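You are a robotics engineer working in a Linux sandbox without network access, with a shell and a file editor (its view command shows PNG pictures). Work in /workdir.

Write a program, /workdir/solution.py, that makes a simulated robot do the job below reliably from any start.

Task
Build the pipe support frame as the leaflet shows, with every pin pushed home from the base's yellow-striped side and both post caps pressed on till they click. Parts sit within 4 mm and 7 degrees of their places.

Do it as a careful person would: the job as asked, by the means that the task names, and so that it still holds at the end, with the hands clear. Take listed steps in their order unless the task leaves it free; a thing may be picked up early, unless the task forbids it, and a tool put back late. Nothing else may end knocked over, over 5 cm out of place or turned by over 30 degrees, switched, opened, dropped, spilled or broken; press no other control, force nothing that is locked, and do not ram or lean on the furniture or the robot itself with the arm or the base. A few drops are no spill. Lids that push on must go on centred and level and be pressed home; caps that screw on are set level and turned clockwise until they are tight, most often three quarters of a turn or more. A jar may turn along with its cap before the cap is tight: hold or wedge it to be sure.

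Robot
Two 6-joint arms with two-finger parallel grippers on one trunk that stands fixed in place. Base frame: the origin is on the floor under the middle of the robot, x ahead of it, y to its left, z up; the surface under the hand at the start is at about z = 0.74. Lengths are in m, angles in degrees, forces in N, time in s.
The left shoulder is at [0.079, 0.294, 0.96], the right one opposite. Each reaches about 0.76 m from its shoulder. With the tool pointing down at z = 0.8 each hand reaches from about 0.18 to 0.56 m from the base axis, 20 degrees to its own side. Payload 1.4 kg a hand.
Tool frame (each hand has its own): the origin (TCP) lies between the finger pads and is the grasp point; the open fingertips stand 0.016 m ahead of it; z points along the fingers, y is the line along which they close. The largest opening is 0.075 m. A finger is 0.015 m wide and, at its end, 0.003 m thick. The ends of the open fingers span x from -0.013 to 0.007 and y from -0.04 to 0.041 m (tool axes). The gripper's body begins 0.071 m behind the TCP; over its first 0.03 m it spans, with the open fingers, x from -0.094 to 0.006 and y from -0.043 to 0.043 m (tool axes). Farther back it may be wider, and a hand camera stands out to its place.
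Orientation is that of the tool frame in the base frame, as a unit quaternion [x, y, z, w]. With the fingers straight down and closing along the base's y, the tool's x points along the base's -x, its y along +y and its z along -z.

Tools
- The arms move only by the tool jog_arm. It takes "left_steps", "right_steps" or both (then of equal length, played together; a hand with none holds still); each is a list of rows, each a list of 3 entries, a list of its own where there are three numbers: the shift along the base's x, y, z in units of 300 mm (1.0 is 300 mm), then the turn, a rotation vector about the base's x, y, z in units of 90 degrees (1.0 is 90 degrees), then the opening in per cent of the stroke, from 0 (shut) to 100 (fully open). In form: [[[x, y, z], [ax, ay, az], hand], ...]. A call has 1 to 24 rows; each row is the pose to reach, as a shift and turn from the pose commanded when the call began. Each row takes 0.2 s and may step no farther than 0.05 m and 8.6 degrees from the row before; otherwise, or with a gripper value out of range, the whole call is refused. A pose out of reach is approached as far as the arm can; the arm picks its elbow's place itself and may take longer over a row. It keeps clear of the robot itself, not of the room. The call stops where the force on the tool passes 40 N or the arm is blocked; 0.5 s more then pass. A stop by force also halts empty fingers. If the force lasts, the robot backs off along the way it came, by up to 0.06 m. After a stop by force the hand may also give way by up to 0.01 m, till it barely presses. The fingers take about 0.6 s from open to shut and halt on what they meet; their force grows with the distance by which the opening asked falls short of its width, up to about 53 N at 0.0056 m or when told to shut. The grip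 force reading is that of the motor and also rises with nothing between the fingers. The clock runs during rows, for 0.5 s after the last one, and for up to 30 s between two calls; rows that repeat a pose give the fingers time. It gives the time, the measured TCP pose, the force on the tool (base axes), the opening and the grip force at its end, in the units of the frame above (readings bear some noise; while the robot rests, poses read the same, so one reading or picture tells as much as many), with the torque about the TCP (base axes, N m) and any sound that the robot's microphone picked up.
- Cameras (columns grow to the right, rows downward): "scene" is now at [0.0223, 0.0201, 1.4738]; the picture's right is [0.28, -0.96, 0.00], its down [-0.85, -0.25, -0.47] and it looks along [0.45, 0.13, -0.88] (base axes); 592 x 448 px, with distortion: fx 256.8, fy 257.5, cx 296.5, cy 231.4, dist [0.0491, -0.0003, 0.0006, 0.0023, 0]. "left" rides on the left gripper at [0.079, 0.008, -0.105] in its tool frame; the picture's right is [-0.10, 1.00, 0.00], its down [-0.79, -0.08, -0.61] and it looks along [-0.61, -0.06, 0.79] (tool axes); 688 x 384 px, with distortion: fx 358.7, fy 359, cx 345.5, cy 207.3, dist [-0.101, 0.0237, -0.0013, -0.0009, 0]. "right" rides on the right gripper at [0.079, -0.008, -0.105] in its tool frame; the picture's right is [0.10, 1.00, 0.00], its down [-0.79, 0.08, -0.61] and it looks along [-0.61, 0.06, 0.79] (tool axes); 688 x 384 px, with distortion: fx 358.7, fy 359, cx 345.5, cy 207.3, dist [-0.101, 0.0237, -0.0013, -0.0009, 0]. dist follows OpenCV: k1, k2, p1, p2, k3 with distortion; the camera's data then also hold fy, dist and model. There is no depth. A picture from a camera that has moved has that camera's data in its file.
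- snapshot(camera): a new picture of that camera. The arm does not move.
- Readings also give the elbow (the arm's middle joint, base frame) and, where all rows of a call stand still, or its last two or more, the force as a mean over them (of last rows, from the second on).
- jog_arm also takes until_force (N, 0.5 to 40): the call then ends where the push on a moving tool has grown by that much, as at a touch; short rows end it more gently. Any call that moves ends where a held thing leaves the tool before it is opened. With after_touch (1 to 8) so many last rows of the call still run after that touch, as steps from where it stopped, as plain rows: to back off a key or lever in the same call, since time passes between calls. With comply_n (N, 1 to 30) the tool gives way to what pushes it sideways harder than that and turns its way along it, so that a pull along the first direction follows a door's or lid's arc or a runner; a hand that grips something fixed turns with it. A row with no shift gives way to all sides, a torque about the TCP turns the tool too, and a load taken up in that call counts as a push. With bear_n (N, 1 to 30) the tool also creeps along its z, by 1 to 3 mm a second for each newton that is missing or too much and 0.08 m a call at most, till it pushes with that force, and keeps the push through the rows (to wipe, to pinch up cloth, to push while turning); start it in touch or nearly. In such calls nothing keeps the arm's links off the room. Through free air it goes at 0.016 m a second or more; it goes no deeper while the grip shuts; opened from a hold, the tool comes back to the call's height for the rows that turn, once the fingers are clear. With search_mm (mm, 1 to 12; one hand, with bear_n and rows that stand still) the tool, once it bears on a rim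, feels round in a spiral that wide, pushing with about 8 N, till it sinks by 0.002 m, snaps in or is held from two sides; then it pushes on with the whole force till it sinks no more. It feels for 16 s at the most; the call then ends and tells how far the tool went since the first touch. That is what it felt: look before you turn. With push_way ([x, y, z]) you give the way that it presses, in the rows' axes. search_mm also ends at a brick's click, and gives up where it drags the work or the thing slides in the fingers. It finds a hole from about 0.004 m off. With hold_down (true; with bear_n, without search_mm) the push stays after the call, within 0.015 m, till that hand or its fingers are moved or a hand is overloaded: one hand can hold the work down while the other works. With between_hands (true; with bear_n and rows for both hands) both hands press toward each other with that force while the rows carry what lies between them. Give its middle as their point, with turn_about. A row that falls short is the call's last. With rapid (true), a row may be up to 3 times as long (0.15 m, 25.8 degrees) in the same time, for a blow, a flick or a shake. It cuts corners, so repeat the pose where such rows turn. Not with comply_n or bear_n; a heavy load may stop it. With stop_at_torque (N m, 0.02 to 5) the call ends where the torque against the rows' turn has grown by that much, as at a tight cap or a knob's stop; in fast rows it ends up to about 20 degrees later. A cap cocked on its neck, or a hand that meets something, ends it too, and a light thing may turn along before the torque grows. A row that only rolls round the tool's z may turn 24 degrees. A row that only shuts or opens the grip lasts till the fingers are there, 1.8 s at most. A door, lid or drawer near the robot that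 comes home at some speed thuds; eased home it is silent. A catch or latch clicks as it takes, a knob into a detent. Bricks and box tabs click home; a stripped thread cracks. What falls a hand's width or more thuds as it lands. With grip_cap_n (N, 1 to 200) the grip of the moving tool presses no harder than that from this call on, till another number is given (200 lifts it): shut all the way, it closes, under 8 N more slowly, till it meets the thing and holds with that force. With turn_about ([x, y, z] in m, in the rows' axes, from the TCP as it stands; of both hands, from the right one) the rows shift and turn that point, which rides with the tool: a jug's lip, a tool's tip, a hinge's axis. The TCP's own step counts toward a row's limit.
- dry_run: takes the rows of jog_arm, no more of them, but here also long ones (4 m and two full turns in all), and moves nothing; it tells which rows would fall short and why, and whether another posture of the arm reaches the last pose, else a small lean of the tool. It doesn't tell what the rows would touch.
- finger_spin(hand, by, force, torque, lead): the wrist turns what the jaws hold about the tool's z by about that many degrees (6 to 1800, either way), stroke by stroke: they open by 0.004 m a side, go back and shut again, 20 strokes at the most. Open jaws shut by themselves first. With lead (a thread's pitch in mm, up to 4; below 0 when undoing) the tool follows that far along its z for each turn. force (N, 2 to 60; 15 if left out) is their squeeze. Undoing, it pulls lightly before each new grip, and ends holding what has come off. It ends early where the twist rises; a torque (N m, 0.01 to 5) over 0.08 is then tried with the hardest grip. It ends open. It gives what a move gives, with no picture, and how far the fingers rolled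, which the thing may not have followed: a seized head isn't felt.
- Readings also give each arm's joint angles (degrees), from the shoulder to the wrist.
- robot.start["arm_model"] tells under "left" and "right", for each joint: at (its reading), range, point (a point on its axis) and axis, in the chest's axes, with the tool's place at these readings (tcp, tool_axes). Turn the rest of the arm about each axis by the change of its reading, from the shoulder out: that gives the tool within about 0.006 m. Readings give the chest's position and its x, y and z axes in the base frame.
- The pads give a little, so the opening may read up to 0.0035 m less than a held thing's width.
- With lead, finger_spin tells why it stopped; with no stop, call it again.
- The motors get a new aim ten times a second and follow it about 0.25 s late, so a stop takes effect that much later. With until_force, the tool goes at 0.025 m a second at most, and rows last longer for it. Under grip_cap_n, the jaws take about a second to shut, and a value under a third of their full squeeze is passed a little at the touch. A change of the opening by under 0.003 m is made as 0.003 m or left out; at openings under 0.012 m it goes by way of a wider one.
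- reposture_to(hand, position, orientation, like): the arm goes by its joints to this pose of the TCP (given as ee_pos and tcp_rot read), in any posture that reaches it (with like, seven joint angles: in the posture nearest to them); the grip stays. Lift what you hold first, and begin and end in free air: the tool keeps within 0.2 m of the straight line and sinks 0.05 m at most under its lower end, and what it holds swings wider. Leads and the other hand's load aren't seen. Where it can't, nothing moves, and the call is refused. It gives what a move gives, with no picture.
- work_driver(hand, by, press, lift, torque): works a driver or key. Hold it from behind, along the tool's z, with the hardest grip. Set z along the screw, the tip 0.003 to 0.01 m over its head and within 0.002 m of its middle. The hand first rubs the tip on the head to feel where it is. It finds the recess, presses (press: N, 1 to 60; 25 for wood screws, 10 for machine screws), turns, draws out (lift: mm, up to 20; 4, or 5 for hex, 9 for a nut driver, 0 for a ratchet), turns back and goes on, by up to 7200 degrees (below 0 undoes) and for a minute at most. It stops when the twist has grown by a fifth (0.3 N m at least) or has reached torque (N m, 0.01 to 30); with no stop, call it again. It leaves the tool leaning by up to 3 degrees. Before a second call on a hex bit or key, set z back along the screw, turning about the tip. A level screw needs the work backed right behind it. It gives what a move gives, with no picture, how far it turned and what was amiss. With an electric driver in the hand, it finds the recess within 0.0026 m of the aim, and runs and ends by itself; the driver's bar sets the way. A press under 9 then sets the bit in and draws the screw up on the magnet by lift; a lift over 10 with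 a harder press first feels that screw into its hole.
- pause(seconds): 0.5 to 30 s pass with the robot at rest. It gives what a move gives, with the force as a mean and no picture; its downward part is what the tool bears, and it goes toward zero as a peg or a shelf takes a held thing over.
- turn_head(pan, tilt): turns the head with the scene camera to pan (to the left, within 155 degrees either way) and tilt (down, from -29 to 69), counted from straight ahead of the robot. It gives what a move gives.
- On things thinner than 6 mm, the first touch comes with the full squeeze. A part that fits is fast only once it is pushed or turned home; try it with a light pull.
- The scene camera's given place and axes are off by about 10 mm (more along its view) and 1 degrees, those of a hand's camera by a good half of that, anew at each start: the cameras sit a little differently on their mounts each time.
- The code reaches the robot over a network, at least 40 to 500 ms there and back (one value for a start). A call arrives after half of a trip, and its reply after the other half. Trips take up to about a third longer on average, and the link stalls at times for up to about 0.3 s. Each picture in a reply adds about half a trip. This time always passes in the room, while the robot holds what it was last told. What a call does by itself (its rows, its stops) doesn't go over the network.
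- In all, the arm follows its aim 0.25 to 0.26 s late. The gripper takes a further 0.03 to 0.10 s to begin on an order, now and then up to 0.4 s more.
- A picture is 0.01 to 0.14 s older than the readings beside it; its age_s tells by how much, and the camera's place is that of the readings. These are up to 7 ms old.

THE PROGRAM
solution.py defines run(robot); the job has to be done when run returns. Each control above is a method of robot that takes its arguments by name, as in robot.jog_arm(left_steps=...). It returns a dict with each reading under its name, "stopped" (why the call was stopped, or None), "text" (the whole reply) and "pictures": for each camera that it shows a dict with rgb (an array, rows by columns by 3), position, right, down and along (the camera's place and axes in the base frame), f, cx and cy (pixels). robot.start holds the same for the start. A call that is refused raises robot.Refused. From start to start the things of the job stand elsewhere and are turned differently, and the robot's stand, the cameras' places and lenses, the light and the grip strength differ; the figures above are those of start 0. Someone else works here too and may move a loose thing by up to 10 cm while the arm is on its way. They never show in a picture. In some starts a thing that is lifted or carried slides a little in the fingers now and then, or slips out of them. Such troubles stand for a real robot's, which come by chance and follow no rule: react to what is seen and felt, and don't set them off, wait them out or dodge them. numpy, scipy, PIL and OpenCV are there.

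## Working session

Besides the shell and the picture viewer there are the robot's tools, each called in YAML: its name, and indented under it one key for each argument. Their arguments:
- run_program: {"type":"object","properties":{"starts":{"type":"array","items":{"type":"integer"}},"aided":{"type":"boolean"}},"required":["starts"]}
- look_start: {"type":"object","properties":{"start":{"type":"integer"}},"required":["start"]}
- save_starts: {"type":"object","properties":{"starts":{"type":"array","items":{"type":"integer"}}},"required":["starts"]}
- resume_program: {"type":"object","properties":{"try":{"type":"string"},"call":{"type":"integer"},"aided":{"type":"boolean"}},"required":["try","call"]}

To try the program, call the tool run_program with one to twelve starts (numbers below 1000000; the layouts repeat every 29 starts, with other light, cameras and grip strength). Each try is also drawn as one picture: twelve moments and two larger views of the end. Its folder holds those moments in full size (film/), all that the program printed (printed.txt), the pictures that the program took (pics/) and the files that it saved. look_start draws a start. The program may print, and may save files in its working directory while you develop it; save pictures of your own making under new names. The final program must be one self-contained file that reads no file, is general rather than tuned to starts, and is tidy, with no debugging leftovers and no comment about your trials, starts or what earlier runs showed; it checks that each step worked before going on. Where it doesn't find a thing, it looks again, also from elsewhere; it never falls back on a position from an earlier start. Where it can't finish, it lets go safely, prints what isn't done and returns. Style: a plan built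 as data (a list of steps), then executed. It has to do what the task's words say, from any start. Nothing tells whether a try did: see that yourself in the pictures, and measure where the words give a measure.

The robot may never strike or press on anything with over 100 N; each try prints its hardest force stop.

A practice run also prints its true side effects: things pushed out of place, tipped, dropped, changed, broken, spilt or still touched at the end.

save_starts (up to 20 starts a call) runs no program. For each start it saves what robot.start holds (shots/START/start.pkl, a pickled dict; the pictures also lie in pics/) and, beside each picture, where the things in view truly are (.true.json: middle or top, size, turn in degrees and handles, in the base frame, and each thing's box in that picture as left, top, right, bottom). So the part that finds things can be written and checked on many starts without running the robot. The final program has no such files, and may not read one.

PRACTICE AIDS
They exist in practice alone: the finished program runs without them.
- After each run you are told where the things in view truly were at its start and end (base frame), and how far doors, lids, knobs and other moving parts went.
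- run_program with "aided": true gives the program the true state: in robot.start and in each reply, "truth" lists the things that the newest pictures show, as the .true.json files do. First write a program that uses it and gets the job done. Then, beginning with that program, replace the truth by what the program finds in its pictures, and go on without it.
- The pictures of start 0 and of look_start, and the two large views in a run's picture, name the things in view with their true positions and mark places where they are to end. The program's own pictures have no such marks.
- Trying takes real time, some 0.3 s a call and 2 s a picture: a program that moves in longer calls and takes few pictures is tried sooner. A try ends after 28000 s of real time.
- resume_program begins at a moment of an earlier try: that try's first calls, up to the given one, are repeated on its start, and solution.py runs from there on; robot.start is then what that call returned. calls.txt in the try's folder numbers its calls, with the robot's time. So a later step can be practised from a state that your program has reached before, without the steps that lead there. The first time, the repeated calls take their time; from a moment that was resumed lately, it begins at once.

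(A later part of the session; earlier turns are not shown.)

```bash
cd /workdir && sed -n 1,520p solution.py
```

```text
"""Builds the pipe support frame as its leaflet shows.

The parts are found by their colours and measured by fitting their edges in the pictures. One Kalman
filter holds their poses together with the flaws of the arms and cameras, so every look also refines
the arms' calibration. Grasps and paths are planned against what it holds. The job is the list of steps
that make_plan gives; each step checks its own result, and after a setback the hands let go, the bench
is looked over again, and the step is tried anew.
"""
import itertools
from collections import Counter
from dataclasses import dataclass, field, replace
from functools import lru_cache, partial

import cv2
import numpy as np
from scipy.linalg import block_diag
from scipy.sparse.csgraph import dijkstra
from scipy.spatial import ConvexHull
from scipy.spatial.transform import Rotation

MM = 0.001
DEG = np.pi / 180
EX, EY, EZ = np.eye(3)


# ---------------------------------------------------------------- rigid motions

def pose(at=(0, 0, 0), turn=(0, 0, 0)):
    """4x4 pose from a position and a rotation vector (radians) or rotation matrix."""
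    out = np.eye(4)
    turn = np.asarray(turn, float)
    out[:3, :3] = turn if turn.ndim == 2 else cv2.Rodrigues(turn)[0]
    out[:3, 3] = at
    return out


def shift(x=0.0, y=0.0, z=0.0):
    return pose((x, y, z))


def spin(axis, degrees):
    return pose(turn=axis * degrees * DEG)


def shifts(vectors):
    """One pose for each of the vectors."""
    out = np.tile(np.eye(4), (*np.shape(vectors)[:-1], 1, 1))
    out[..., :3, 3] = vectors
    return out


def inverse(p):
    out = p.copy()
    out[..., :3, :3] = np.swapaxes(p[..., :3, :3], -1, -2)
    out[..., :3, 3:] = -out[..., :3, :3] @ p[..., :3, 3:]
    return out


def apply(p, points):
    """Points given in the axes of a pose, or of each of some poses, in its parent's axes."""
    if p.ndim > 2:
        return points @ np.swapaxes(p[:, :3, :3], 1, 2) + p[:, None, :3, 3]
    return np.asarray(points, float) @ p[:3, :3].T + p[:3, 3]


def rotvec(matrix):
    return Rotation.from_matrix(matrix[:3, :3]).as_rotvec()


def nudge(p, step):
    """Pose p moved by a small step (shift, rotation vector) in its own axes."""
    return p @ pose(step[:3], step[3:])


def step_between(a, b):
    """The step for which nudge(a, step) is b."""
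    d = inverse(a) @ b
    return np.r_[d[:3, 3], rotvec(d)]


def gap(a, b):
    """Distance (m) and angle (degrees) between two poses."""
    d = step_between(a, b)
    return np.linalg.norm(d[:3]), np.linalg.norm(d[3:]) / DEG


def line_between(a, b, mm, degrees):
    """Poses from a (left out) straight to b, no farther apart than mm and degrees."""
    distance, angle = gap(a, b)
    count = int(max(1, np.ceil(distance / MM / mm), np.ceil(angle / degrees)))
    step = step_between(a, b)
    return np.array([nudge(a, step * (i + 1) / count) for i in range(count)])


def adjoint(p):
    """Turns a small step in p's own axes into the same step in its parent's axes."""
    out = np.zeros((6, 6))
    out[:3, :3] = out[3:, 3:] = p[:3, :3]
    out[:3, 3:] = np.cross(p[:3, 3], p[:3, :3].T).T
    return out


def spread(mm, degrees):
    """Covariance of a pose from its standard deviations along and about its axes."""
    return np.diag(np.r_[np.broadcast_to(mm, 3) * MM, np.broadcast_to(degrees, 3) * DEG] ** 2)


def in_axes(place, cov):
    """A covariance given in the axes of a pose's parent, at the pose's origin, turned into its own axes."""
    turn = adjoint(inverse(pose(turn=place[:3, :3])))
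    return turn @ cov @ turn.T


def unit(v):
    v = np.asarray(v, float)
    return v / np.maximum(np.linalg.norm(v, axis=-1, keepdims=True), 1e-12)


def heading(p):
    """Direction of a pose's x axis about the vertical, in degrees."""
    return np.arctan2(p[1, 0], p[0, 0]) / DEG


def wrap(degrees, period=360.0):
    return (degrees + period / 2) % period - period / 2



# ---------------------------------------------------------------- shapes

ANY, DARKER, REDDER, BLUER, YELLOWER = range(5)
CUES = np.array([[0, 0, 0], [-.58, -.58, -.58], [1.2, -1.2, 0], [-1.0, 0, 1.0], [.6, .6, -1.2]])


class Solid:
    """A convex body that hides what lies behind it."""

    def __init__(self, corners):
        self.corners = np.asarray(corners, float)
        self.planes = np.unique(ConvexHull(self.corners).equations.round(7), axis=0)

    def entry(self, eye, points, margin):
        """The share of their way at which sight lines from eye to the points enter the body grown by margin, or inf."""
        normals, offsets = self.planes[:, :3], self.planes[:, 3] - margin
        start = normals @ eye + offsets
        slope = (points - eye) @ normals.T
        slope[np.abs(slope) < 1e-12] = 1e-12
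        t = -start / slope
        enter = np.where(slope < 0, t, 0).max(axis=1)
        leave = np.where(slope > 0, t, 1).min(axis=1)
        return np.where(enter < np.minimum(leave, 1), enter, np.inf)

    def hides(self, eye, points, margin):
        return np.isfinite(self.entry(eye, points, margin))


def box(x, y, z):
    """Solid between the given pairs of limits, in mm."""
    return Solid(np.array(list(itertools.product(x, y, z))) * MM)


def beads(a, b, pitch):
    """Points from a to b, both included, no farther apart than pitch."""
    return np.linspace(a, b, 1 + int(np.ceil(np.linalg.norm(np.subtract(b, a)) / pitch)))


def box_edges(limits, pitch):
    corners = np.array(list(itertools.product(*limits)), float)
    pairs = [(a, b) for a, b in itertools.combinations(corners, 2) if np.count_nonzero(a - b) == 1]
    return np.unique(np.vstack([beads(a, b, pitch) for a, b in pairs]), axis=0)


class Shape:
    """A thing's bulk (boxes to keep clear of), its solids, and points along its edges. The builders take mm.

    Every edge point has a tangent, the normals of the two faces that meet there, a rounding
    radius, a colour cue that holds towards the inside, and a name for the edge it lies on.
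    """

    SHARP, DECAL, BARREL = range(3)

    def __init__(self, pitch, *bulk):
        self.pitch = pitch
        self.bulk = np.array(bulk, float).reshape(-1, 3, 2) * MM
        self.skin = np.vstack([np.zeros((0, 3))] + [box_edges(limits, 14 * MM) for limits in self.bulk])
        self.solids = []
        self.rows = np.zeros((0, 16))
        self.edge_count = 0

    def _add(self, points, tangents, first, second, radius, cue, kind):
        n = len(points)
        columns = [np.asarray(points) * MM] + [np.broadcast_to(v, (n, 3)) for v in (tangents, first, second)]
        extra = np.broadcast_to([radius * MM, cue, kind, self.edge_count], (n, 4))
        self.rows = np.vstack([self.rows, np.hstack(columns + [extra])])
        self.edge_count += 1

    def line(self, a, b, first, second, radius=0.0, cue=ANY, kind=SHARP):
        a, b = np.array(a, float), np.array(b, float)
        n = max(2, int(round(np.linalg.norm(b - a) / self.pitch)))
        t = (np.arange(n) + 1.0) / (n + 1)
        self._add(a + t[:, None] * (b - a), unit(b - a), unit(first), unit(second), radius, cue, kind)

    def circle(self, centre, axis, radius, cue=ANY, kind=DECAL, slopes=(0, 90)):
        """A painted circle or a hole's rim (DECAL), or the edge between two cones (SHARP) of these slopes."""
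        u = unit(np.cross(axis, EZ if abs(axis[2]) < 0.9 else EX))
        n = max(12, int(2 * np.pi * radius / self.pitch * 1.5))
        angles = (np.arange(n)[:, None] + 0.5) * 2 * np.pi / n
        out = np.cos(angles) * u + np.sin(angles) * np.cross(axis, u)
        faces = [np.cos(slope * DEG) * axis + np.sin(slope * DEG) * out for slope in slopes]
        self._add(np.array(centre) + radius * out, np.cross(axis, out), *faces, 0, cue, kind)

    def barrel(self, a, b, radius, cue=ANY):
        """Both outlines of a cylinder."""
        for side in (-1, 1):
            self.line(a, b, side * EX, side * EX, radius, cue, self.BARREL)

    def frame(self, centre, half, z, up, outward=1, radius=0.0, cue=ANY, kind=SHARP):
        """A level rectangle where upright walls meet a face that looks up (1) or down (-1)."""
        centre, half = np.array([*centre, z], float), np.array([*np.broadcast_to(half, 2), 0])
        for way, along in ((EX, EY), (-EX, EY), (EY, EX), (-EY, EX)):
            middle = centre + way * half
            faces = (up * EZ, outward * way) if kind == self.SHARP else (outward * way, up * EZ)
            self.line(middle - along * half, middle + along * half, *faces, radius, cue, kind)

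    def uprights(self, centre, half, low, high, radius=0.0, cue=ANY):
        for sx, sy in itertools.product((-1, 1), repeat=2):
            x, y = np.array(centre) + np.array([sx, sy]) * half
            self.line((x, y, low), (x, y, high), sx * EX, sy * EY, radius, cue)

    def tube(self, centre, outer, inner, low, high):
        x, y = centre
        for s in (-1, 1):
            self.solids += [box((x + s * inner, x + s * outer), (y - outer, y + outer), (low, high)),
                            box((x - outer, x + outer), (y + s * inner, y + s * outer), (low, high))]

    def include(self, other, offset):
        self.solids += [Solid(solid.corners + offset) for solid in other.solids]
        self.rows = np.vstack([self.rows, other.rows + np.r_[offset, np.zeros(12), self.edge_count]])
        self.edge_count += other.edge_count

    def seen_from(self, eye):
        """The edge points that show from eye: places, tangents, outward ways, cues, trusts, edge names."""
        at, tangent, first, second = (self.rows[:, i:i + 3].copy() for i in (0, 3, 6, 9))
        radius, cue, kind, edge = self.rows[:, 12:].T
        sight = unit(eye - at)
        facing_first, facing_second = (sight * first).sum(1), (sight * second).sum(1)
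        sharp, decal, barrel = (kind == k for k in (self.SHARP, self.DECAL, self.BARREL))
        outline = sharp & (facing_first * facing_second < 0)
        crease = sharp & (np.minimum(facing_first, facing_second) > 0.12)
        across = unit(np.cross(tangent, sight))
        side = np.where(barrel, first[:, 0], (across * np.where(decal[:, None], second, first + second)).sum(1))
        out = across * np.sign(side)[:, None]
        axis = at - np.where(sharp, radius, 0)[:, None] * (first + second)
        at = axis + radius[:, None] * np.where(crease[:, None], unit(first + second), out)
        keep = (outline | crease | barrel | (decal & (facing_first > 0.3))) & (np.abs((tangent * sight).sum(1)) < 0.985)
        for solid in self.solids:
            keep[keep] = ~solid.hides(eye, at[keep], -0.35 * MM - 0.3 * radius[keep].max(initial=0) * ~barrel.any())
        trust = np.where(crease, np.where(radius > 0, 0.25, 0.7), 1.0)
        cue = np.where(crease, ANY, cue).astype(int)
        return at[keep], tangent[keep], out[keep], cue[keep], trust[keep], edge[keep].astype(int)


# ---------------------------------------------------------------- the parts (mm)

POST_X = 100
PLATE = 12
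SOCKET_HALF, SOCKET_TOP = 19.5, 57
POST_HALF, POST_LENGTH = 15, 190
POST_HOLES = (30, 65, 100, 135, 170)
RINGED_HOLES = (65, 135)
HOLE = 4.5
PIN_HEAD, PIN_SHOULDER, PIN_TIP = -18, -8, 42
BAR_HEIGHT = 30
CRADLE_LEGS = 12
CAP_PLUG, CAP_HEIGHT, PLUG_WIDTH = 9, 23, 25
RACK_SEATS = [shift(0, y * MM, 0.023) for y in (-52, 0, 52)]
LEAFLET_LENGTH, LEAFLET_LEAN = 297, 20


def square(x, half, low, high):
    return (x - half, x + half), (-half, half), (low, high)


def base_shape():
    """Origin under the plate's middle, x along it, the striped side towards -y."""
    s = Shape(4, ((-140, 140), (-55, 55), (0, PLATE)),
              *[square(x, SOCKET_HALF, PLATE, SOCKET_TOP) for x in (-POST_X, POST_X)])
    s.solids.append(box((-140, 140), (-55, 55), (2, PLATE)))
    s.frame((0, 0), (140, 55), PLATE, 1, radius=0.5)
    s.line((-140, 55, 2), (140, 55, 2), -EZ, EY, 0.5, BLUER)
    for way in (-1, 1):
        s.line((-131, -55.5, 7 + 3.5 * way), (131, -55.5, 7 + 3.5 * way), -EY, way * EZ, 0, YELLOWER, s.DECAL)
        s.line((131 * way, -55.5, 3.5), (131 * way, -55.5, 10.5), -EY, way * EX, 0, YELLOWER, s.DECAL)
    for x in (-POST_X, POST_X):
        s.line((1.4 * x, -55, 2), (1.4 * x, 55, 2), -EZ, np.sign(x) * EX, 0.5, BLUER)
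        s.tube((x, 0), SOCKET_HALF, 16, PLATE, 54)
        s.tube((x, 0), SOCKET_HALF, SOCKET_HALF - 1, 54, SOCKET_TOP)
        s.frame((x, 0), SOCKET_HALF, SOCKET_TOP, 1)
        s.frame((x, 0), SOCKET_HALF, PLATE, 1)
        s.frame((x, 0), 16, 54.3, 1, -1)
        s.uprights((x, 0), SOCKET_HALF, PLATE, SOCKET_TOP)
        for side in (-1, 1):
            s.circle((x, side * SOCKET_HALF, PLATE + POST_HOLES[0]), side * EY, HOLE)
    return s


def drilled(s):
    """Gives a shape the holes and rings of a post."""
    for way, z in itertools.product((EX, -EX, EY, -EY), POST_HOLES):
        s.circle(way * POST_HALF + z * EZ, way, HOLE)
        if z in RINGED_HOLES:
            s.circle(way * POST_HALF + z * EZ, way, 8.35, REDDER)
    return s


def post_shape():
    """Origin under the foot."""
    s = Shape(3.5, square(0, POST_HALF, 0, POST_LENGTH))
    s.tube((0, 0), POST_HALF, 12.5, 3, POST_LENGTH)
    s.uprights((0, 0), POST_HALF, 6, POST_LENGTH, radius=1.5)
    s.frame((0, 0), POST_HALF, POST_LENGTH, 1)
    s.frame((0, 0), 12.5, POST_LENGTH, 1, -1)
    s.frame((0, 0), POST_HALF, 6, 1, cue=DARKER, kind=s.DECAL)
    return drilled(s)


def bar_shape():
    """Origin under the middle, x along the bar."""
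    s = Shape(3.5, ((-80, 80), (-15, 15), (0, BAR_HEIGHT)), *[square(x, 20, 0, BAR_HEIGHT) for x in (-POST_X, POST_X)])
    s.solids.append(box((-80, 80), (-15, 15), (0, BAR_HEIGHT)))
    for x in (-POST_X, POST_X):
        s.tube((x, 0), 20, 16.2, 0, BAR_HEIGHT)
        s.frame((x, 0), 20, BAR_HEIGHT, 1)
        s.frame((x, 0), 16.2, BAR_HEIGHT, 1, -1)
        s.frame((x, 0), 20, 0, -1)
        s.uprights((x, 0), 20, 0, BAR_HEIGHT)
    for side in (-1, 1):
        s.line((-80, side * 15, BAR_HEIGHT), (80, side * 15, BAR_HEIGHT), EZ, side * EY, 3)
        s.line((-80, side * 15, 0), (80, side * 15, 0), -EZ, side * EY, 3)
    for x in (-50, 0, 50):
        s.circle((x, 0, BAR_HEIGHT), EZ, HOLE, DARKER)
        for side in (-1, 1):
            s.circle((x, side * 15, BAR_HEIGHT / 2), side * EY, HOLE)
    return s


def pin_shape():
    """Origin in the middle of its length, x towards the tip."""
    s = Shape(1.5, ((-PIN_TIP, PIN_HEAD), (-8, 8), (-8, 8)), ((PIN_HEAD, PIN_TIP), (-4, 4), (-4, 4)))
    turns = np.arange(12) * np.pi / 6
    for low, high, r in ((-40, -20, 8.8), (-20, PIN_SHOULDER, 4.8), (PIN_SHOULDER, 36, 3.3)):
        s.solids.append(Solid([np.array([x, r * np.cos(t), r * np.sin(t)]) * MM for x in (low, high) for t in turns]))
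    s.barrel((-40, 0, 0), (-20, 0, 0), 9, REDDER)
    s.barrel((PIN_HEAD, 0, 0), (PIN_SHOULDER, 0, 0), 4.8)
    s.barrel((PIN_SHOULDER, 0, 0), (36, 0, 0), 3.5)
    s.barrel((38, 0, 0), (40, 0, 0), 2.7)
    s.circle((-PIN_TIP, 0, 0), -EX, 7.4, REDDER, s.SHARP, (0, 50))
    s.circle((-40, 0, 0), -EX, 9, REDDER, s.SHARP, (50, 90))
    s.circle((-20, 0, 0), EX, 9, ANY, s.SHARP, (50, 90))
    s.circle((PIN_HEAD, 0, 0), EX, 7.4, REDDER, s.SHARP, (0, 50))
    s.circle((PIN_TIP, 0, 0), EX, 1.8, ANY, s.SHARP, (0, 74))
    return s


def cradle_shape():
    """Origin under the middle, x along the bar that it straddles."""
    s = Shape(2, ((-22, 22), (-19.5, 19.5), (0, 30)))
    for a in (-1, 1):
        profile = ((0, CRADLE_LEGS), (22, CRADLE_LEGS), (22, 30), (16, 30), (0, 18.5))
        s.solids += [Solid([np.array([a * x, y, z]) * MM for y in (-19.5, 19.5) for x, z in profile]),
                     box((-22, 22), (a * 16.4, a * 19.5), (0, CRADLE_LEGS))]
        slope = unit([-a * 11.5, 0, 16])
        s.line((a * 22, -19.5, 30), (a * 22, 19.5, 30), EZ, a * EX, 0, BLUER)
        s.line((a * 16, -19.5, 30), (a * 16, 19.5, 30), EZ, slope, 0, BLUER)
        s.line((a * 22, -16, CRADLE_LEGS), (a * 22, 16, CRADLE_LEGS), -EZ, a * EX, 0, BLUER)
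        s.line((-22, a * 19.5, 0), (22, a * 19.5, 0), -EZ, a * EY, 0, BLUER)
        for b in (-1, 1):
            s.line((0, b * 19.5, 18.5), (a * 16, b * 19.5, 30), slope, b * EY, 0, BLUER)
            s.line((a * 16, b * 19.5, 30), (a * 22, b * 19.5, 30), EZ, b * EY, 0, BLUER)
    s.uprights((0, 0), np.array([22, 19.5]), 0, 30, 0, BLUER)
    return s


def cap_shape():
    """Origin under the plug."""
    s = Shape(2, square(0, 18, CAP_PLUG, CAP_HEIGHT), square(0, PLUG_WIDTH / 2, 0, CAP_PLUG))
    s.solids += [box(*square(0, 17.6, CAP_PLUG + 0.4, CAP_HEIGHT - 0.4)), box(*square(0, 12, 0.5, CAP_PLUG))]
    s.frame((0, 0), 18, CAP_HEIGHT, 1, radius=1.5)
    s.frame((0, 0), 18, CAP_PLUG, -1, radius=1.5, cue=DARKER)
    s.uprights((0, 0), 18, CAP_PLUG, CAP_HEIGHT, 1.5, DARKER)
    s.frame((0, 0), PLUG_WIDTH / 2, 0, -1, radius=2, cue=DARKER)
    s.uprights((0, 0), PLUG_WIDTH / 2, 1, CAP_PLUG, 0, DARKER)
    return s


def rack_shape(seats=()):
    """Origin on the table under the middle pin, x towards the pins' tips."""
    blocks = ((-47.5, 47.5), (-83, 83), (0, 5)), ((-36, -22), (-70, 70), (5, 14)), ((10, 22), (-70, 70), (5, 24))
    s = Shape(4, *blocks)
    s.solids += [box(*limits) for limits in blocks[:2]]
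    s.frame((0, 0), (47.5, 83), 5, 1)
    for x, y in itertools.product((-41.5, 41.5), (-76, 76)):
        s.circle((x, y, 5.5), EZ, 4, BLUER)
    for seat in seats:
        s.include(pin_shape(), seat[:3, 3])
    return s


def holder_shape():
    """Origin under the middle."""
    s = Shape(3, square(0, 34, 0, 5), square(0, 21, 5, 36))
    s.solids.append(box(*square(0, 34, 0, 5)))
    s.tube((0, 0), 21, 18, 5, 36)
    s.frame((0, 0), 34, 5, 1)
    s.frame((0, 0), 21, 36, 1)
    s.frame((0, 0), 18, 36, 1, -1)
    for x, y in itertools.product((-28, 28), repeat=2):
        s.circle((x, y, 5.5), EZ, 4, BLUER)
    return s


def leaflet_shape():
    """Origin in the middle of the sheet's lower edge, z up the sheet, its back towards x."""
    sheet = (0, 4), (-210, 210), (0, LEAFLET_LENGTH)
    s = Shape(6, sheet, ((4, 120), (-200, 200), (40, 200)))
    s.solids.append(box(*sheet))
    corners = [(0, -210, 0), (0, -210, LEAFLET_LENGTH), (0, 210, LEAFLET_LENGTH), (0, 210, 0)]
    for a, b, out in zip(corners, corners[1:] + corners[:1], (-EY, EZ, EY, -EZ)):
        s.line(a, b, -EX, out, kind=s.DECAL)
    return s


SHAPES = {"base": base_shape(), "post": post_shape(), "bar": bar_shape(), "pin": pin_shape(),
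          "cradle": cradle_shape(), "cap": cap_shape(), "rack": rack_shape(), "holder": holder_shape(),
          "leaflet": leaflet_shape()}
FULL_RACK = rack_shape(RACK_SEATS)
DRILLING = drilled(Shape(3.5))


# ---------------------------------------------------------------- the robot's build (mm)

TABLE = 0.74
STROKE = 75
DOWN = spin(EY, 180)
REST = np.array([0, 0, 90, 0, 90, 0])
JOINT_LOW = np.array([-120, -60, 22, -88, 15, -118])
JOINT_HIGH = np.array([120, 118, 175, 88, 165, 118])
STRETCHED = 36
LEVERS = np.array([0.45, 0.45, 0.38, 0.28, 0.2, 0.14]) * DEG
STIFFNESS = np.array([4.7, 6, 6, 0.3, 0.3, 0.3])
FREE_LAG = np.array([0.5, 0.8, 1, 2.2, 2.2, 1.2])
MOUNTS = {"left": pose(np.array([79.25, 7.56, -105.39]) * MM, np.array([-28.46, -31.33, 91.77]) * DEG),
          "right": pose(np.array([79.25, -7.71, -103.74]) * MM, np.array([-30.57, -27.7, 81.12]) * DEG)}
FINGER_PROFILE = ((7, 16), (-3, 16), (-55, -30), (-94, -38), (-94, -56), (7, -56))
GRIPPER_BODY = (-94, 7), (-44, 44), (-88, -55)
# Limbs as (joint that carries it, end, end, radius), with the arm at rest and its shoulder on y = 0.
LIMBS = ((1, (80, 0, 1000), (80, 0, 1224), 50), (2, (80, 0, 1224), (140, 0, 1284), 50),
         (2, (140, 0, 1284), (325, 0, 1284), 42), (3, (325, 0, 1290), (399, 0, 1345), 38),
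         (4, (395, 0, 1284), (420, 0, 1284), 36), (5, (420, 0, 1284), (462, 0, 1284), 30),
         (5, (452, 0, 1250), (452, 0, 1175), 11), (5, (460, -6, 1161), (460, 6, 1161), 16),
         (5, (441, -8, 1154), (441, 8, 1154), 17))
UPPER_ARM = np.array([((32, 128), (-38, 38), (930, 1224))]) * MM
# The robot's stand, its camera pole, the table top and the room's bounds, in m.
ROOM = np.array([((-0.3, 0.162), (-0.44, 0.44), (0.78, 0.86)), ((-0.07, 0.01), (-0.04, 0.04), (0.86, 1.6)),
                 ((-0.07, 0.08), (-0.09, 0.09), (1.38, 1.6)), ((-1, 2), (-2, 2), (0, TABLE)),
                 ((0.9, 2), (-2, 2), (0, 2)), ((-1, 2), (0.9, 2), (0, 2)), ((-1, 2), (-2, -0.85), (0, 2))])
SHOULDERS = np.array([((-0.02, 0.108), (y - 0.06, y + 0.06), (0.86, 0.96)) for y in (-0.3, 0.3)])
STAND = box(*ROOM[0] / MM)


def tool_turn(yaw, pitch):
    """The tool pointing down, then pitched forward and turned about the vertical."""
    return spin(EZ, yaw) @ spin(EY, -pitch) @ DOWN


def rest_frames(side):
    """The six joints' frames (z along the axis) and the tool's, with the arm at rest; side is 1 for the left."""
    points = (60, 960), (80, 960), (80, 1224), (325, 1284), (399, 1284), (399, 1284), (565.3, 1240)
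    turns = (EX, 90 + 90 * side), *[(EX, -90)] * 3, (EX, 90 - 90 * side), (EY, -90 * side), (EY, 90)
    return np.array([shift(x * MM, 0.3 * side, z * MM) @ spin(*turn) for (x, z), turn in zip(points, turns)])


def chain(links, joints):
    """The frames of the six joints and of the tool, for each row of joint angles."""
    angles = (np.atleast_2d(joints) - REST) * DEG
    turns = np.tile(np.eye(4), (len(angles), 6, 1, 1))
    turns[..., 0, 0] = turns[..., 1, 1] = np.cos(angles)
    turns[..., 1, 0], turns[..., 0, 1] = np.sin(angles), -np.sin(angles)
    frames = [np.eye(4)]
    for j in range(6):
        frames.append(frames[-1] @ links[j] @ turns[:, j])
    return np.stack(frames[1:] + [frames[-1] @ links[6]], axis=1)


def joints_for(side, tools):
    """Joint angles of the flawless arm for each tool pose; out of reach, the arm is stretched."""
    x, z = tools[:, :3, 0], tools[:, :3, 2]
    wrist = tools[:, :3, 3] - 0.1663 * z - 0.044 * x - [0.06, 0.3 * side, 0.96]
    out = unit(wrist * [1, 1, 0])
    pitch = np.arctan2(-z[:, 2], (z * out).sum(1))
    sideways = np.arcsin(np.clip((z * np.cross(EZ, out)).sum(1), -1, 1))
    r, v = (wrist * out).sum(1) - 0.02 - 0.074 * np.cos(pitch), wrist[:, 2] + 0.074 * np.sin(pitch)
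    upper, fore = 0.264, np.hypot(0.245, 0.06)
    bend = np.arccos(np.clip((r * r + v * v - upper ** 2 - fore ** 2) / (2 * upper * fore), -1, 1))
    shoulder = np.arctan2(r, v) - np.arctan2(fore * np.sin(bend), upper + fore * np.cos(bend))
    elbow = bend + np.arctan2(0.06, 0.245)
    level = -np.sin(pitch)[:, None] * out - np.cos(pitch)[:, None] * EZ
    roll = np.arctan2((x * np.cross(z, level)).sum(1), (x * level).sum(1))
    return np.column_stack([-side * np.arctan2(out[:, 1], out[:, 0]), shoulder, elbow,
                            pitch - shoulder - elbow + np.pi / 2, np.pi / 2 + side * sideways, -side * roll]) / DEG


def joint_slack(joints):
    return np.minimum(joints - JOINT_LOW, JOINT_HIGH - joints).min(axis=-1)


def finger_thickness(z):
    return np.interp(z, (-56, -46, -14, 16), (27, 22, 8, 3))
```

```bash
cd /workdir && sed -n 521,1050p solution.py
```

```text
def hand_skin(opening):
    """Points all over the fingers and the gripper's body, in tool axes."""
    rim = np.vstack([beads(a, b, 8 if max(a[1], b[1]) > 0 else 14)[1:]
                     for a, b in zip(FINGER_PROFILE, FINGER_PROFILE[1:] + FINGER_PROFILE[:1])])
    x, z = np.vstack([rim, [(-5, 0), (-10, -15), (-25, -18), (-10, -35), (-30, -35)]]).T
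    fingers = [np.column_stack([x, side * (opening / 2 + depth * finger_thickness(z)), z])
               for side in (-1, 1) for depth in (0, 1)]
    return np.vstack(fingers + [box_edges(GRIPPER_BODY, 18), [(x, 0, -55) for x in range(-80, 0, 16)]]) * MM


@lru_cache(maxsize=None)
def hand_shape(opening):
    """The fingers as their own camera sees them, in tool axes."""
    s = Shape(2.5, ((-24, 7), (-opening / 2 - 8, opening / 2 + 8), (-3, 16)),
              ((-60, 7), (-opening / 2 - 16, opening / 2 + 16), (-30, -3)),
              ((-94, 7), (-opening / 2 - 27, opening / 2 + 27), (-56, -30)), GRIPPER_BODY)
    for side in (-1, 1):
        tip_out, tip_in, back, slope, knee, root = (
            np.array([x, side * (y + opening / 2), z]) for x, y, z in
            ((6.04, 2.9, 14.15), (6.04, 0.12, 14.15), (-5.8, -0.36, 12.63), (-40.19, 1.43, -25), (6.79, 7.37, -14),
             (6.62, 21.04, -46)))
        for a, b, out in ((tip_out, knee, side * EY), (knee, root, side * EY), (back, slope, -side * EY),
                          (tip_in, back, -side * EY), (tip_in, tip_out, (0.8, 0, 0.6))):
            s.line(a, b, (0.6, 0, -0.8), out, cue=DARKER, kind=s.DECAL)
    return s


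@lru_cache(maxsize=None)
def hand_solids(opening):
    tip = ((7, 16), (-4, 16), (7, -14), (-37, -14))
    wedge = ((7, -14), (-37, -14), (-56, -30), (7, -56), (-56, -56))
    heel = ((-50, -29), (-94, -37), (-94, -56), (-50, -56))
    return [Solid([np.array([x, side * (opening / 2 + y), z]) * MM for x, z in piece for y in (0, finger_thickness(z))])
            for side in (-1, 1) for piece in (tip, wedge, heel)] + [box(*GRIPPER_BODY)]


# ---------------------------------------------------------------- fitting shapes to pictures

class Picture:
    """A camera's picture, with the lens model and the solids that stand in the way."""

    def __init__(self, data, arm=None):
        self.arm = arm
        self.rgb = np.ascontiguousarray(data["rgb"])
        self.smooth = cv2.GaussianBlur(self.rgb.astype(np.float32), (0, 0), 0.6)
        self.size = np.array(self.rgb.shape[1::-1])
        self.focal = np.array([data["f"], data.get("fy", data["f"])])
        self.centre = np.array([data["cx"], data["cy"]]) - 0.5
        self.dist = np.array(data.get("dist", np.zeros(5)), float)
        axes = np.column_stack([data["right"], data["down"], data["along"]])
        self.given = pose(data["position"], Rotation.from_matrix(axes).as_matrix())
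        self.blockers = []

    def project(self, points):
        depth = np.maximum(points[..., 2], 1e-3)
        x, y = points[..., 0] / depth, points[..., 1] / depth
        k1, k2, p1, p2, k3 = self.dist
        r2 = np.minimum(x * x + y * y, 4.0)
        radial = 1 + r2 * (k1 + r2 * (k2 + r2 * k3))
        return np.stack([x * radial + 2 * p1 * x * y + p2 * (r2 + 2 * x * x),
                         y * radial + 2 * p2 * x * y + p1 * (r2 + 2 * y * y)], axis=-1) * self.focal + self.centre

    def rays(self, pixels):
        matrix = np.array([[self.focal[0], 0, self.centre[0]], [0, self.focal[1], self.centre[1]], [0, 0, 1]])
        flat = cv2.undistortPoints(np.asarray(pixels, float).reshape(-1, 1, 2), matrix, self.dist)[:, 0]
        return np.column_stack([flat, np.ones(len(flat))])

    def shows(self, points, border=4):
        """Which points (camera axes) lie in the picture with nothing known in front of them."""
        pixels = self.project(points)
        keep = (points[:, 2] > 0.02) & (pixels > border).all(1) & (pixels < self.size - 1 - border).all(1)
        for place, solids, margin in self.blockers:
            back = inverse(place)
            local = apply(back, points)
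            for solid in solids:
                keep[keep] = ~solid.hides(back[:3, 3], local[keep], margin)
        return keep

    def sample(self, pixels, image=None):
        image = self.smooth if image is None else image
        pixels = pixels.astype(np.float32)
        return cv2.remap(image, pixels[..., 0], pixels[..., 1], cv2.INTER_LINEAR, borderMode=cv2.BORDER_REPLICATE)


class Outline:
    """The edges of a shape as they would show in a picture with the shape at `place` (camera axes)."""

    def __init__(self, picture, shape, place):
        at, tangent, out, cue, trust, edge = shape.seen_from(inverse(place)[:3, 3])
        keep = picture.shows(apply(place, at))
        self.share = keep.mean() if len(keep) else 0.0
        self.picture, self.place = picture, place
        self.at, self.cue, self.trust, self.edge = at[keep], cue[keep], trust[keep], edge[keep]
        self.pixels = self.pixels_at(place)
        along = unit(picture.project(apply(place, self.at + 1e-4 * tangent[keep])) - self.pixels)
        self.normal = along[:, ::-1] * [1, -1]
        outward = picture.project(apply(place, self.at + 1e-4 * out[keep])) - self.pixels
        self.normal *= np.where((outward * self.normal).sum(1) < 0, -1, 1)[:, None]
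        self.flaw = 0.25 ** 2 + (0.15 * MM * picture.focal[0] / apply(place, self.at)[:, 2]) ** 2
        self.weight = self.trust / (0.5 ** 2 + self.flaw * np.bincount(self.edge)[self.edge] / 2)

    def pixels_at(self, place):
        return self.picture.project(apply(place, self.at))

    def offsets(self, place):
        """How far each point moves along its normal, in pixels, if the shape stands at place."""
        return ((self.pixels_at(place) - self.pixels) * self.normal).sum(1)

    def jacobian(self):
        return np.column_stack([self.offsets(nudge(self.place, 1e-5 * e)) for e in np.eye(6)]) / 1e-5

    def profiles(self, reach):
        """Edge strength (about 1 for a plain edge) along each point's normal, every half pixel."""
        steps = np.arange(-reach - 0.5, reach + 1, 0.5)
        line = self.pixels[:, None] + steps[None, :, None] * self.normal[:, None]
        along = self.normal[:, None, ::-1] * [1, -1]
        before, middle, after = (self.picture.sample(line + k * along) for k in (-1.5, 0, 1.5))
        colour = (before + middle + after) / 3
        inward = colour[:, :-2] - colour[:, 2:]
        cued = np.maximum((inward * CUES[self.cue][:, None]).sum(2), 0)
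        slope = np.where(self.cue[:, None] == ANY, np.linalg.norm(inward, axis=2), cued)
        askew = np.linalg.norm(after - before, axis=2)[:, 1:-1] / 3
        straight = slope ** 2 / (slope ** 2 + 2 * askew ** 2 + 1e-6)
        scale = 3.0 + 0.05 * colour[:, 1:-1].mean(2)
        return steps[1:-1], slope, slope * straight / scale

    def candidates(self, reach, count=4):
        """The strongest edges across each point: their offsets in pixels and their merits in 0..1."""
        steps, slope, strength = self.profiles(reach)
        low, mid, high = slope[:, :-2], slope[:, 1:-1], slope[:, 2:]
        peaks = np.where((mid >= low) & (mid > high), strength[:, 1:-1], 0)
        where = steps[1:-1] + 0.25 * (high - low) / np.maximum(2 * mid - low - high, 1e-6)
        best = np.argsort(-peaks, axis=1)[:, :count]
        peaks = np.take_along_axis(peaks, best, 1)
        merit = peaks ** 2 / (peaks ** 2 + 0.6 ** 2) * (peaks / (peaks[:, :1] + 1e-6)) ** 0.25
        return np.where(peaks > 0, np.take_along_axis(where, best, 1), 1e3), merit


@dataclass
class Fit:
    """A fitted pose, what the picture says about it (info, pull), and the share of its edges that show.

    Its freedom is the log of the number of unlike poses among which it was sought.
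    """
    place: np.ndarray
    info: np.ndarray = field(default_factory=lambda: np.zeros((6, 6)))
    pull: np.ndarray = field(default_factory=lambda: np.zeros(6))
    support: float = 0.0
    points: int = 0
    surprise: float = 0.0
    freedom: float = 0.0

    @property
    def worth(self):
        return self.support - 0.004 * self.surprise


def settle(picture, shape, start, prior, cov, reaches=(6, 3, 2.5)):
    """Draws a shape's edges onto the picture's, from `start`, against a prior belief (prior, cov).

    Blur and glare make outlines swell or shrink, so a seventh unknown stands for that.
    """
    place = start
    for reach in reaches:
        outline = Outline(picture, shape, place)
        if len(outline.at) < 8:
            return Fit(start)
        found, merit = outline.candidates(reach)
        jacobian = np.column_stack([outline.jacobian(), outline.trust == 1])
        stiffness = np.linalg.inv(block_diag(cov, outline.flaw.mean()))
        back, step = np.r_[step_between(place, prior), 0], np.zeros(7)
        leeway = np.minimum((jacobian[:, :6] @ cov * jacobian[:, :6]).sum(1, keepdims=True), reach ** 2 / 4 - 1)
        for part in (1, 0.5, 0.25, 0.1, 0, 0):
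            match = merit * np.exp(-0.5 * (found - (jacobian @ step)[:, None]) ** 2 / (0.8 ** 2 + part * leeway))
            share = match / (match.sum(1, keepdims=True) + 0.15)
            info = (jacobian.T * (outline.weight * share.sum(1))) @ jacobian
            pull = jacobian.T @ (outline.weight * (share * np.where(share > 0, found, 0)).sum(1))
            step = np.linalg.solve(info + stiffness, pull + stiffness @ back)
        place = nudge(place, step[:6])
    hits = (merit * np.exp(-0.5 * (found - (jacobian @ step)[:, None]) ** 2)).max(1)
    off = step_between(prior, place)
    swell = info[:6, 6] / (info[6, 6] + stiffness[6, 6])
    info, pull = info[:6, :6] - np.outer(swell, info[6, :6]), pull[:6] - swell * pull[6]
    return Fit(place, info, pull - info @ step[:6], np.average(hits, weights=outline.trust), len(hits),
               off @ stiffness[:6, :6] @ off)


def fit(picture, shape, prior, cov, tries=3):
    """Finds a shape near where it is believed to be (camera axes), anywhere within that belief."""
    outline = Outline(picture, shape, prior)
    if len(outline.at) < 8:
        return Fit(prior)
    root = np.linalg.cholesky(cov)
    moves = outline.jacobian() @ root
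    _, sizes, ways = np.linalg.svd(moves / np.sqrt(len(moves)), full_matrices=False)
    if sizes[0] < 1.2:
        return settle(picture, shape, prior, prior, cov)
    reach = int(np.clip(3.5 * np.linalg.norm(moves, axis=1).max(), 6, 70))
    steps, _, strength = outline.profiles(reach)
    merit = (strength ** 2 / (strength ** 2 + 1.0)).astype(np.float32)
    rng = np.random.default_rng(0)
    draws = np.vstack([np.zeros(6), rng.normal(size=(2500, 6)) * 1.3 * np.minimum(sizes / 2, 1)]) @ ways
    rows = np.arange(len(moves))
    for blur in np.geomspace(max(sizes[0] / 3, 1.0), 1.0, 4):
        soft = cv2.GaussianBlur(cv2.dilate(merit, np.ones((1, 2 * int(blur) + 1))), (0, 1), 2 * blur)
        index = np.clip(np.rint((draws @ moves.T - steps[0]) * 2).astype(int), 0, len(steps) - 1)
        score = soft[rows, index] @ outline.trust / outline.trust.sum() - 0.003 * (draws ** 2).sum(1)
        kept = []
        for i in np.argsort(-score)[:400]:
            if all(np.linalg.norm(ways @ (draws[i] - other) * sizes) > 1.5 * blur for other in kept):
                kept.append(draws[i])
                if len(kept) == 10:
                    break
        jitter = rng.normal(size=(120, 6)) * np.minimum(0.7 * blur / sizes, 0.6) @ ways
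        draws = (np.array(kept)[:, None] + np.vstack([np.zeros(6), jitter])).reshape(-1, 6)
    fits = [settle(picture, shape, nudge(prior, root @ draw), prior, cov) for draw in kept[:tries]]
    return replace(max(fits, key=lambda found: found.worth), freedom=np.log(np.maximum(sizes, 1)).sum())


# ---------------------------------------------------------------- what is known, and how well

class Guess:
    """A pose, with how it depends on the unknowns of the belief."""

    def __init__(self, mean, slope):
        self.mean, self.slope = mean, slope

    def __matmul__(self, other):
        if isinstance(other, Guess):
            return Guess(self.mean @ other.mean, adjoint(inverse(other.mean)) @ self.slope + other.slope)
        return Guess(self.mean @ other, adjoint(inverse(other)) @ self.slope)

    def inverse(self):
        return Guess(inverse(self.mean), -adjoint(self.mean) @ self.slope)


class Belief:
    """A Kalman filter over named poses: the flaws of the arms and cameras, and the parts' places."""

    def __init__(self):
        self.means, self.slots = {}, {}
        self.cov = np.zeros((0, 0))

    def set(self, name, mean, cov):
        if name not in self.slots:
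            self.slots[name] = slice(len(self.cov), len(self.cov) + 6)
            self.cov = np.pad(self.cov, (0, 6))
        slot = self.slots[name]
        self.cov[slot, :] = self.cov[:, slot] = 0
        self.cov[slot, slot] = cov
        self.means[name] = mean

    def loosen(self, name, cov):
        self.cov[self.slots[name], self.slots[name]] += cov

    def fade(self, name, keep, cov):
        """Lets a passing error die down to the share `keep`; a new one of covariance cov takes its place."""
        slot = self.slots[name]
        self.cov[slot, :] *= keep
        self.cov[:, slot] *= keep
        self.cov[slot, slot] += (1 - keep ** 2) * cov
        self.means[name] = nudge(np.eye(4), keep * step_between(np.eye(4), self.means[name]))

    def fixed(self, mean):
        return Guess(mean, np.zeros((6, len(self.cov))))

    def __getitem__(self, name):
        guess = self.fixed(self.means[name])
        guess.slope[:, self.slots[name]] = np.eye(6)
        return guess

    def doubt(self, guess):
        return guess.slope @ self.cov @ guess.slope.T

    def doubt_after(self, guess, slope, noise):
        """The doubt that a measurement of this slope and noise would leave."""
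        across = guess.slope @ self.cov @ slope.T
        return self.doubt(guess) - across @ np.linalg.solve(slope @ self.cov @ slope.T + noise, across.T)

    def learn(self, guess, found, floor):
        """Takes in a fit of the pose that `guess` stands for; floor is the least error a fit has."""
        soften = np.linalg.inv(np.eye(6) + found.info @ floor)
        info = soften @ found.info
        pull = soften @ found.pull + info @ step_between(guess.mean, found.place)
        across = self.cov @ guess.slope.T
        gain = across @ np.linalg.inv(np.eye(6) + info @ guess.slope @ across)
        change = gain @ pull
        self.cov -= gain @ info @ across.T
        self.cov = (self.cov + self.cov.T) / 2
        for name, slot in self.slots.items():
            self.means[name] = nudge(self.means[name], change[slot])


# ---------------------------------------------------------------- keeping clear

FAR = 0.05


class Obstacles:
    """Boxes, given as pairs of a pose and the limits of some boxes in its axes."""

    def __init__(self, bodies):
        bodies = [(np.eye(4), np.zeros((0, 3, 2))), *bodies]
        self.into = np.concatenate([inverse(place @ shifts(bulk.mean(axis=2))) for place, bulk in bodies])[:, :3]
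        self.halves = np.concatenate([np.diff(bulk)[..., 0] / 2 for _, bulk in bodies])

    @staticmethod
    def _depth(local, halves):
        over = np.abs(local) - halves
        return np.sqrt((np.maximum(over, 0) ** 2).sum(axis=-2)) + np.minimum(over.max(axis=-2), 0)

    def room(self, clouds):
        """The least distance (FAR at most) for each posture of some clouds: (frames, points, radius)."""
        least = np.full(len(clouds[0][0]), FAR)
        for frames, points, radius in clouds:
            middle = (points.min(axis=0) + points.max(axis=0)) / 2
            reach = np.linalg.norm(points - middle, axis=1).max() + radius + FAR
            near = self._depth(self.into @ (frames @ np.r_[middle, 1]).T, self.halves[..., None]) < reach
            points = np.vstack([points.T, np.ones(len(points))]).astype(np.float32)
            boxes, postures = np.nonzero(near)
            for first in range(0, len(boxes), 500):
                b, p = boxes[first:first + 500], postures[first:first + 500]
                local = (self.into[b] @ frames[p]).astype(np.float32) @ points
                depth = self._depth(local, self.halves[b, :, None].astype(np.float32))
                np.minimum.at(least, p, depth.min(axis=1) - radius)
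        return least


def joint_line(a, b, pitch):
    """Postures from a to b, both included, between which no part of the arm moves much over pitch."""
    return np.linspace(a, b, 2 + int(np.linalg.norm((b - a) * LEVERS) / pitch))


def way_out(posture, room, rng):
    """A trail of postures that leads from a tight place to where there is more room(postures)."""
    trail, best = [posture], room(posture[None])[0]
    for step in np.geomspace(0.004, 0.02, 12):
        if best > 0.03:
            break
        near = trail[-1] + step * unit(rng.normal(size=(40, 6))) / LEVERS
        rooms = np.where(joint_slack(near) > 1, room(near), -1)
        if rooms.max() > best:
            trail, best = trail + [near[rooms.argmax()]], rooms.max()
    return np.array(trail)


def find_route(start, goal, hints, spare, rng):
    """Corners of a short path in joint angles along which spare(postures) stays positive, or None.

    Where a leg turns out to be barred, all legs that pass close by that spot become dearer.
    """
    if spare(joint_line(start, goal, 0.01)).min() > 0:
        return [goal]
    along = np.clip(rng.uniform(-0.4, 1.4, size=(400, 1)), 0, 1)
    nodes = np.vstack([hints, start + along * (goal - start)
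                       + rng.normal(size=(400, 6)) * rng.choice([8, 16, 28], size=(400, 1))])
    nodes = nodes[(joint_slack(nodes) > 1) & (nodes[:, 2] > STRETCHED - 4)]
    nodes = np.vstack([start, goal, nodes[spare(nodes) > 0]])
    squares = (((nodes[:, None] - nodes) * LEVERS) ** 2).sum(axis=2) + 1e-9
    lengths, checked = squares ** 0.6 + 0.03, set()
    while len(checked) < 300:
        distance, before = dijkstra(lengths, indices=1, return_predecessors=True)
        if np.isinf(distance[0]):
            return None
        route = [0]
        while route[-1] != 1:
            route.append(before[route[-1]])
        for a, b in zip(route, route[1:]):
            if (a, b) not in checked:
                checked.add((a, b))
                leg = joint_line(nodes[a], nodes[b], 0.01)
                spares = spare(leg)
                if spares.min() <= 0:
                    away = (((nodes - leg[spares.argmin()]) * LEVERS) ** 2).sum(axis=1)
                    ahead = (away[:, None] - away + squares) / 2
                    share = np.clip(ahead / squares, 0, 1)
                    lengths += 0.08 * np.exp(-(away[:, None] - 2 * share * ahead + share ** 2 * squares) / 0.07 ** 2)
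                    lengths[a, b] = lengths[b, a] = np.inf
                    break
        else:
            return list(nodes[route[1:]])
    return None


# ---------------------------------------------------------------- an arm

class Setback(Exception):
    """A step didn't go as planned; it may be tried again."""


WOBBLE = spread(0.6, 0.1)
MARGIN = 0.025
LEEWAY = 2.5 * MM
HELD_UP = 8
TRUNK = Obstacles([(np.eye(4), ROOM[:3]), (np.eye(4), SHOULDERS)])


class Arm:
    """One arm. Its poses are true ones: the belief holds the flaws by which its readings differ.

    The joints trail their command, so they are commanded past the posture that is wanted, by `trim`.
    """

    def __init__(self, bench, name, side):
        self.bench, self.belief, self.name, self.side = bench, bench.belief, name, side
        rest = rest_frames(side)
        self.links = np.array([rest[0], *(inverse(rest[:-1]) @ rest[1:])])
        into = inverse(rest) @ shift(y=0.3 * side)
        self.limbs = [(joint, apply(into[joint], beads(a, b, 0.7 * radius) * MM), radius * MM)
                      for joint, a, b, radius in LIMBS]
        self.upper_arm = Obstacles([(into[1], UPPER_ARM)])
        self.reading = self.joints = self.command = self.width = self.load = self.retreat = None
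        self.trim, self.trail = np.zeros(6), np.zeros((0, 6))
        self.opening = STROKE
        self.parking = shift(0.16, 0.5 * side, 1.0) @ tool_turn(60 * side, 10)
        self.belief.set((self, 0), np.eye(4), spread(14, (1, 1, 0.6)))
        for joint, offset in enumerate((0.7, 0.7, 3.5, 3, 3), start=1):
            self.belief.set((self, joint), np.eye(4), spread(0.6, (0.1, 0.1, offset)))
        self.belief.set((self, "wobble"), np.eye(4), WOBBLE)
        self.belief.set((self, "camera"), MOUNTS[name], spread((3.5, 3.5, 7), 0.6))

    def take_in(self, reply):
        self.reading = pose(reply[self.name + "_ee_pos"], Rotation.from_quat(reply[self.name + "_tcp_rot"]).as_matrix())
        self.width = reply[self.name + "_width"] / MM
        before, self.joints = self.joints, joints_for(self.side, self.reading[None])[0]
        if before is not None:
            self.belief.fade((self, "wobble"), np.exp(-np.linalg.norm(self.joints - before) / 15), WOBBLE)

    def guess(self):
        """The tool's pose."""
        guess = self.belief.fixed(np.eye(4))
        for joint, angle in enumerate(self.joints - REST):
            guess = guess @ self.links[joint] @ self.belief[self, joint] @ spin(EZ, angle)
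        return guess @ self.belief[self, "wobble"] @ self.links[6]

    def camera(self):
        return self.guess() @ self.belief[self, "camera"]

    def frames(self, joints):
        means = self.belief.means
        flawed = [self.links[joint] @ means[self, joint] for joint in range(6)]
        return chain(flawed + [means[self, "wobble"] @ self.links[6]], joints)

    @property
    def tool(self):
        return self.frames(self.joints)[0, 6]

    def readings(self, joints):
        return chain(self.links, joints)[:, 6]

    def solve(self, tools):
        """The joint readings at which the tool truly takes these poses."""
        shape, tools = tools.shape[:-2], tools.reshape(-1, 4, 4)
        joints = joints_for(self.side, tools)
        for _ in range(5):
            joints = joints_for(self.side, self.readings(joints) @ inverse(self.frames(joints)[:, 6]) @ tools)
        return joints.reshape(*shape, 6)

    def clouds(self, frames, opening, laden):
        """The arm, its hand and its load for some of its frames, as Obstacles.room takes them."""
        clouds = [(frames[:, joint], points, radius) for joint, points, radius in self.limbs]
        clouds.append((frames[:, 6], hand_skin(max(self.width, self.opening) if opening is None else opening), 0))
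        if self.load and laden:
            clouds.append((frames[:, 6] @ self.belief.means[self.load], self.load.shape.skin, 0))
        return clouds

    def room(self, obstacles, joints, opening=None, laden=True):
        """The free room round the arm at these postures. Its controller keeps the hand off the robot as it is read."""
        true, as_read = self.frames(joints), chain(self.links, joints)
        return np.min([obstacles.room(self.clouds(true, opening, laden)), self.room_from_robot(true, opening, laden),
                       3 * (self.room_from_robot(as_read, opening, False) - 4 * MM)], axis=0)

    def room_from_robot(self, frames, opening, laden):
        hand, back = self.clouds(frames, opening, laden)[4:], inverse(frames[:, 1])
        return np.minimum(TRUNK.room(hand), self.upper_arm.room([(back @ frame, *balls) for frame, *balls in hand]))

    def bodies(self, joints=None):
        """The arm and its hand as boxes, as Obstacles takes them."""
        frames = self.frames(self.joints if joints is None else joints)[0]
        bodies = [(frames[6], hand_shape(round(self.width)).bulk)]
        for joint, points, radius in self.limbs:
            along = points[-1] - points[0]
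            turn = Rotation.align_vectors([along], [EZ])[0].as_matrix()
            bulk = [(-radius, radius), (-radius, radius), (-radius, np.linalg.norm(along) + radius)]
            bodies.append((frames[joint] @ pose(points[0], turn), np.array([bulk])))
        return bodies

    def swept(self, tools):
        """The boxes that the arm and its hand take up at some tool poses."""
        return [body for joints in self.solve(tools) for body in self.bodies(joints)]

    def rate(self, sweeps, obstacles, opening=None, least=LEEWAY, ample=10 * MM, laden=False):
        """What each of some runs of tool poses costs in nearness to obstacles and joint limits; inf if it can't be.

        Moves that are planned ahead, with some room at the least, also keep farther from the joints' limits.
        """
        joints = joints_for(self.side, sweeps.reshape(-1, 4, 4)).reshape(*sweeps.shape[:2], 6)
        likely = joint_slack(joints).min(axis=1) > -12
        if likely.any():
            joints[likely] = self.solve(sweeps[likely])
        slack, elbow = joint_slack(joints).min(axis=1), joints[..., 2].min(axis=1)
        cost, reached = np.full(len(sweeps), np.inf), (slack > 3) & (elbow > STRETCHED) if least > 0 else slack > 1
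        if reached.any():
            room = self.room(obstacles, joints[reached].reshape(-1, 6), opening, laden)
            room = room.reshape(reached.sum(), -1).min(axis=1)
            tight = np.clip((ample - room) / (ample - least), 0, None)
            strain = np.clip([1.5 - slack / 8, 1 + (STRETCHED - elbow) / 10], 0, None)[:, reached]
            cost[reached] = np.where(room > least, 3 * tight ** 2 + (strain ** 2).sum(axis=0), np.inf)
        return cost

    def rows(self, postures):
        """jog_arm's rows that lead through these postures."""
        start, readings = self.readings(self.command)[0], self.readings(postures + self.trim)
        turns = Rotation.from_matrix(readings[:, :3, :3] @ start[:3, :3].T).as_rotvec() / (90 * DEG)
        moves = (readings[:, :3, 3] - start[:3, 3]) / 0.3
        return [[move.tolist(), turn.tolist(), 100 * self.opening / STROKE] for move, turn in zip(moves, turns)]

    @property
    def wanted(self):
        return self.command - self.trim

    def take_up_lag(self, free):
        """Trims the command by the joints' lag. In free air, lag beyond friction's is put down to the controller."""
        lag = self.command - self.joints
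        self.trim = np.clip(lag, -FREE_LAG, FREE_LAG)
        if free:
            self.trim = np.where(np.abs(lag) > FREE_LAG, 0.3 * self.trim, lag)
            self.command = self.joints + self.trim

    def swing(self, goal, touching=False, rows=1):
```

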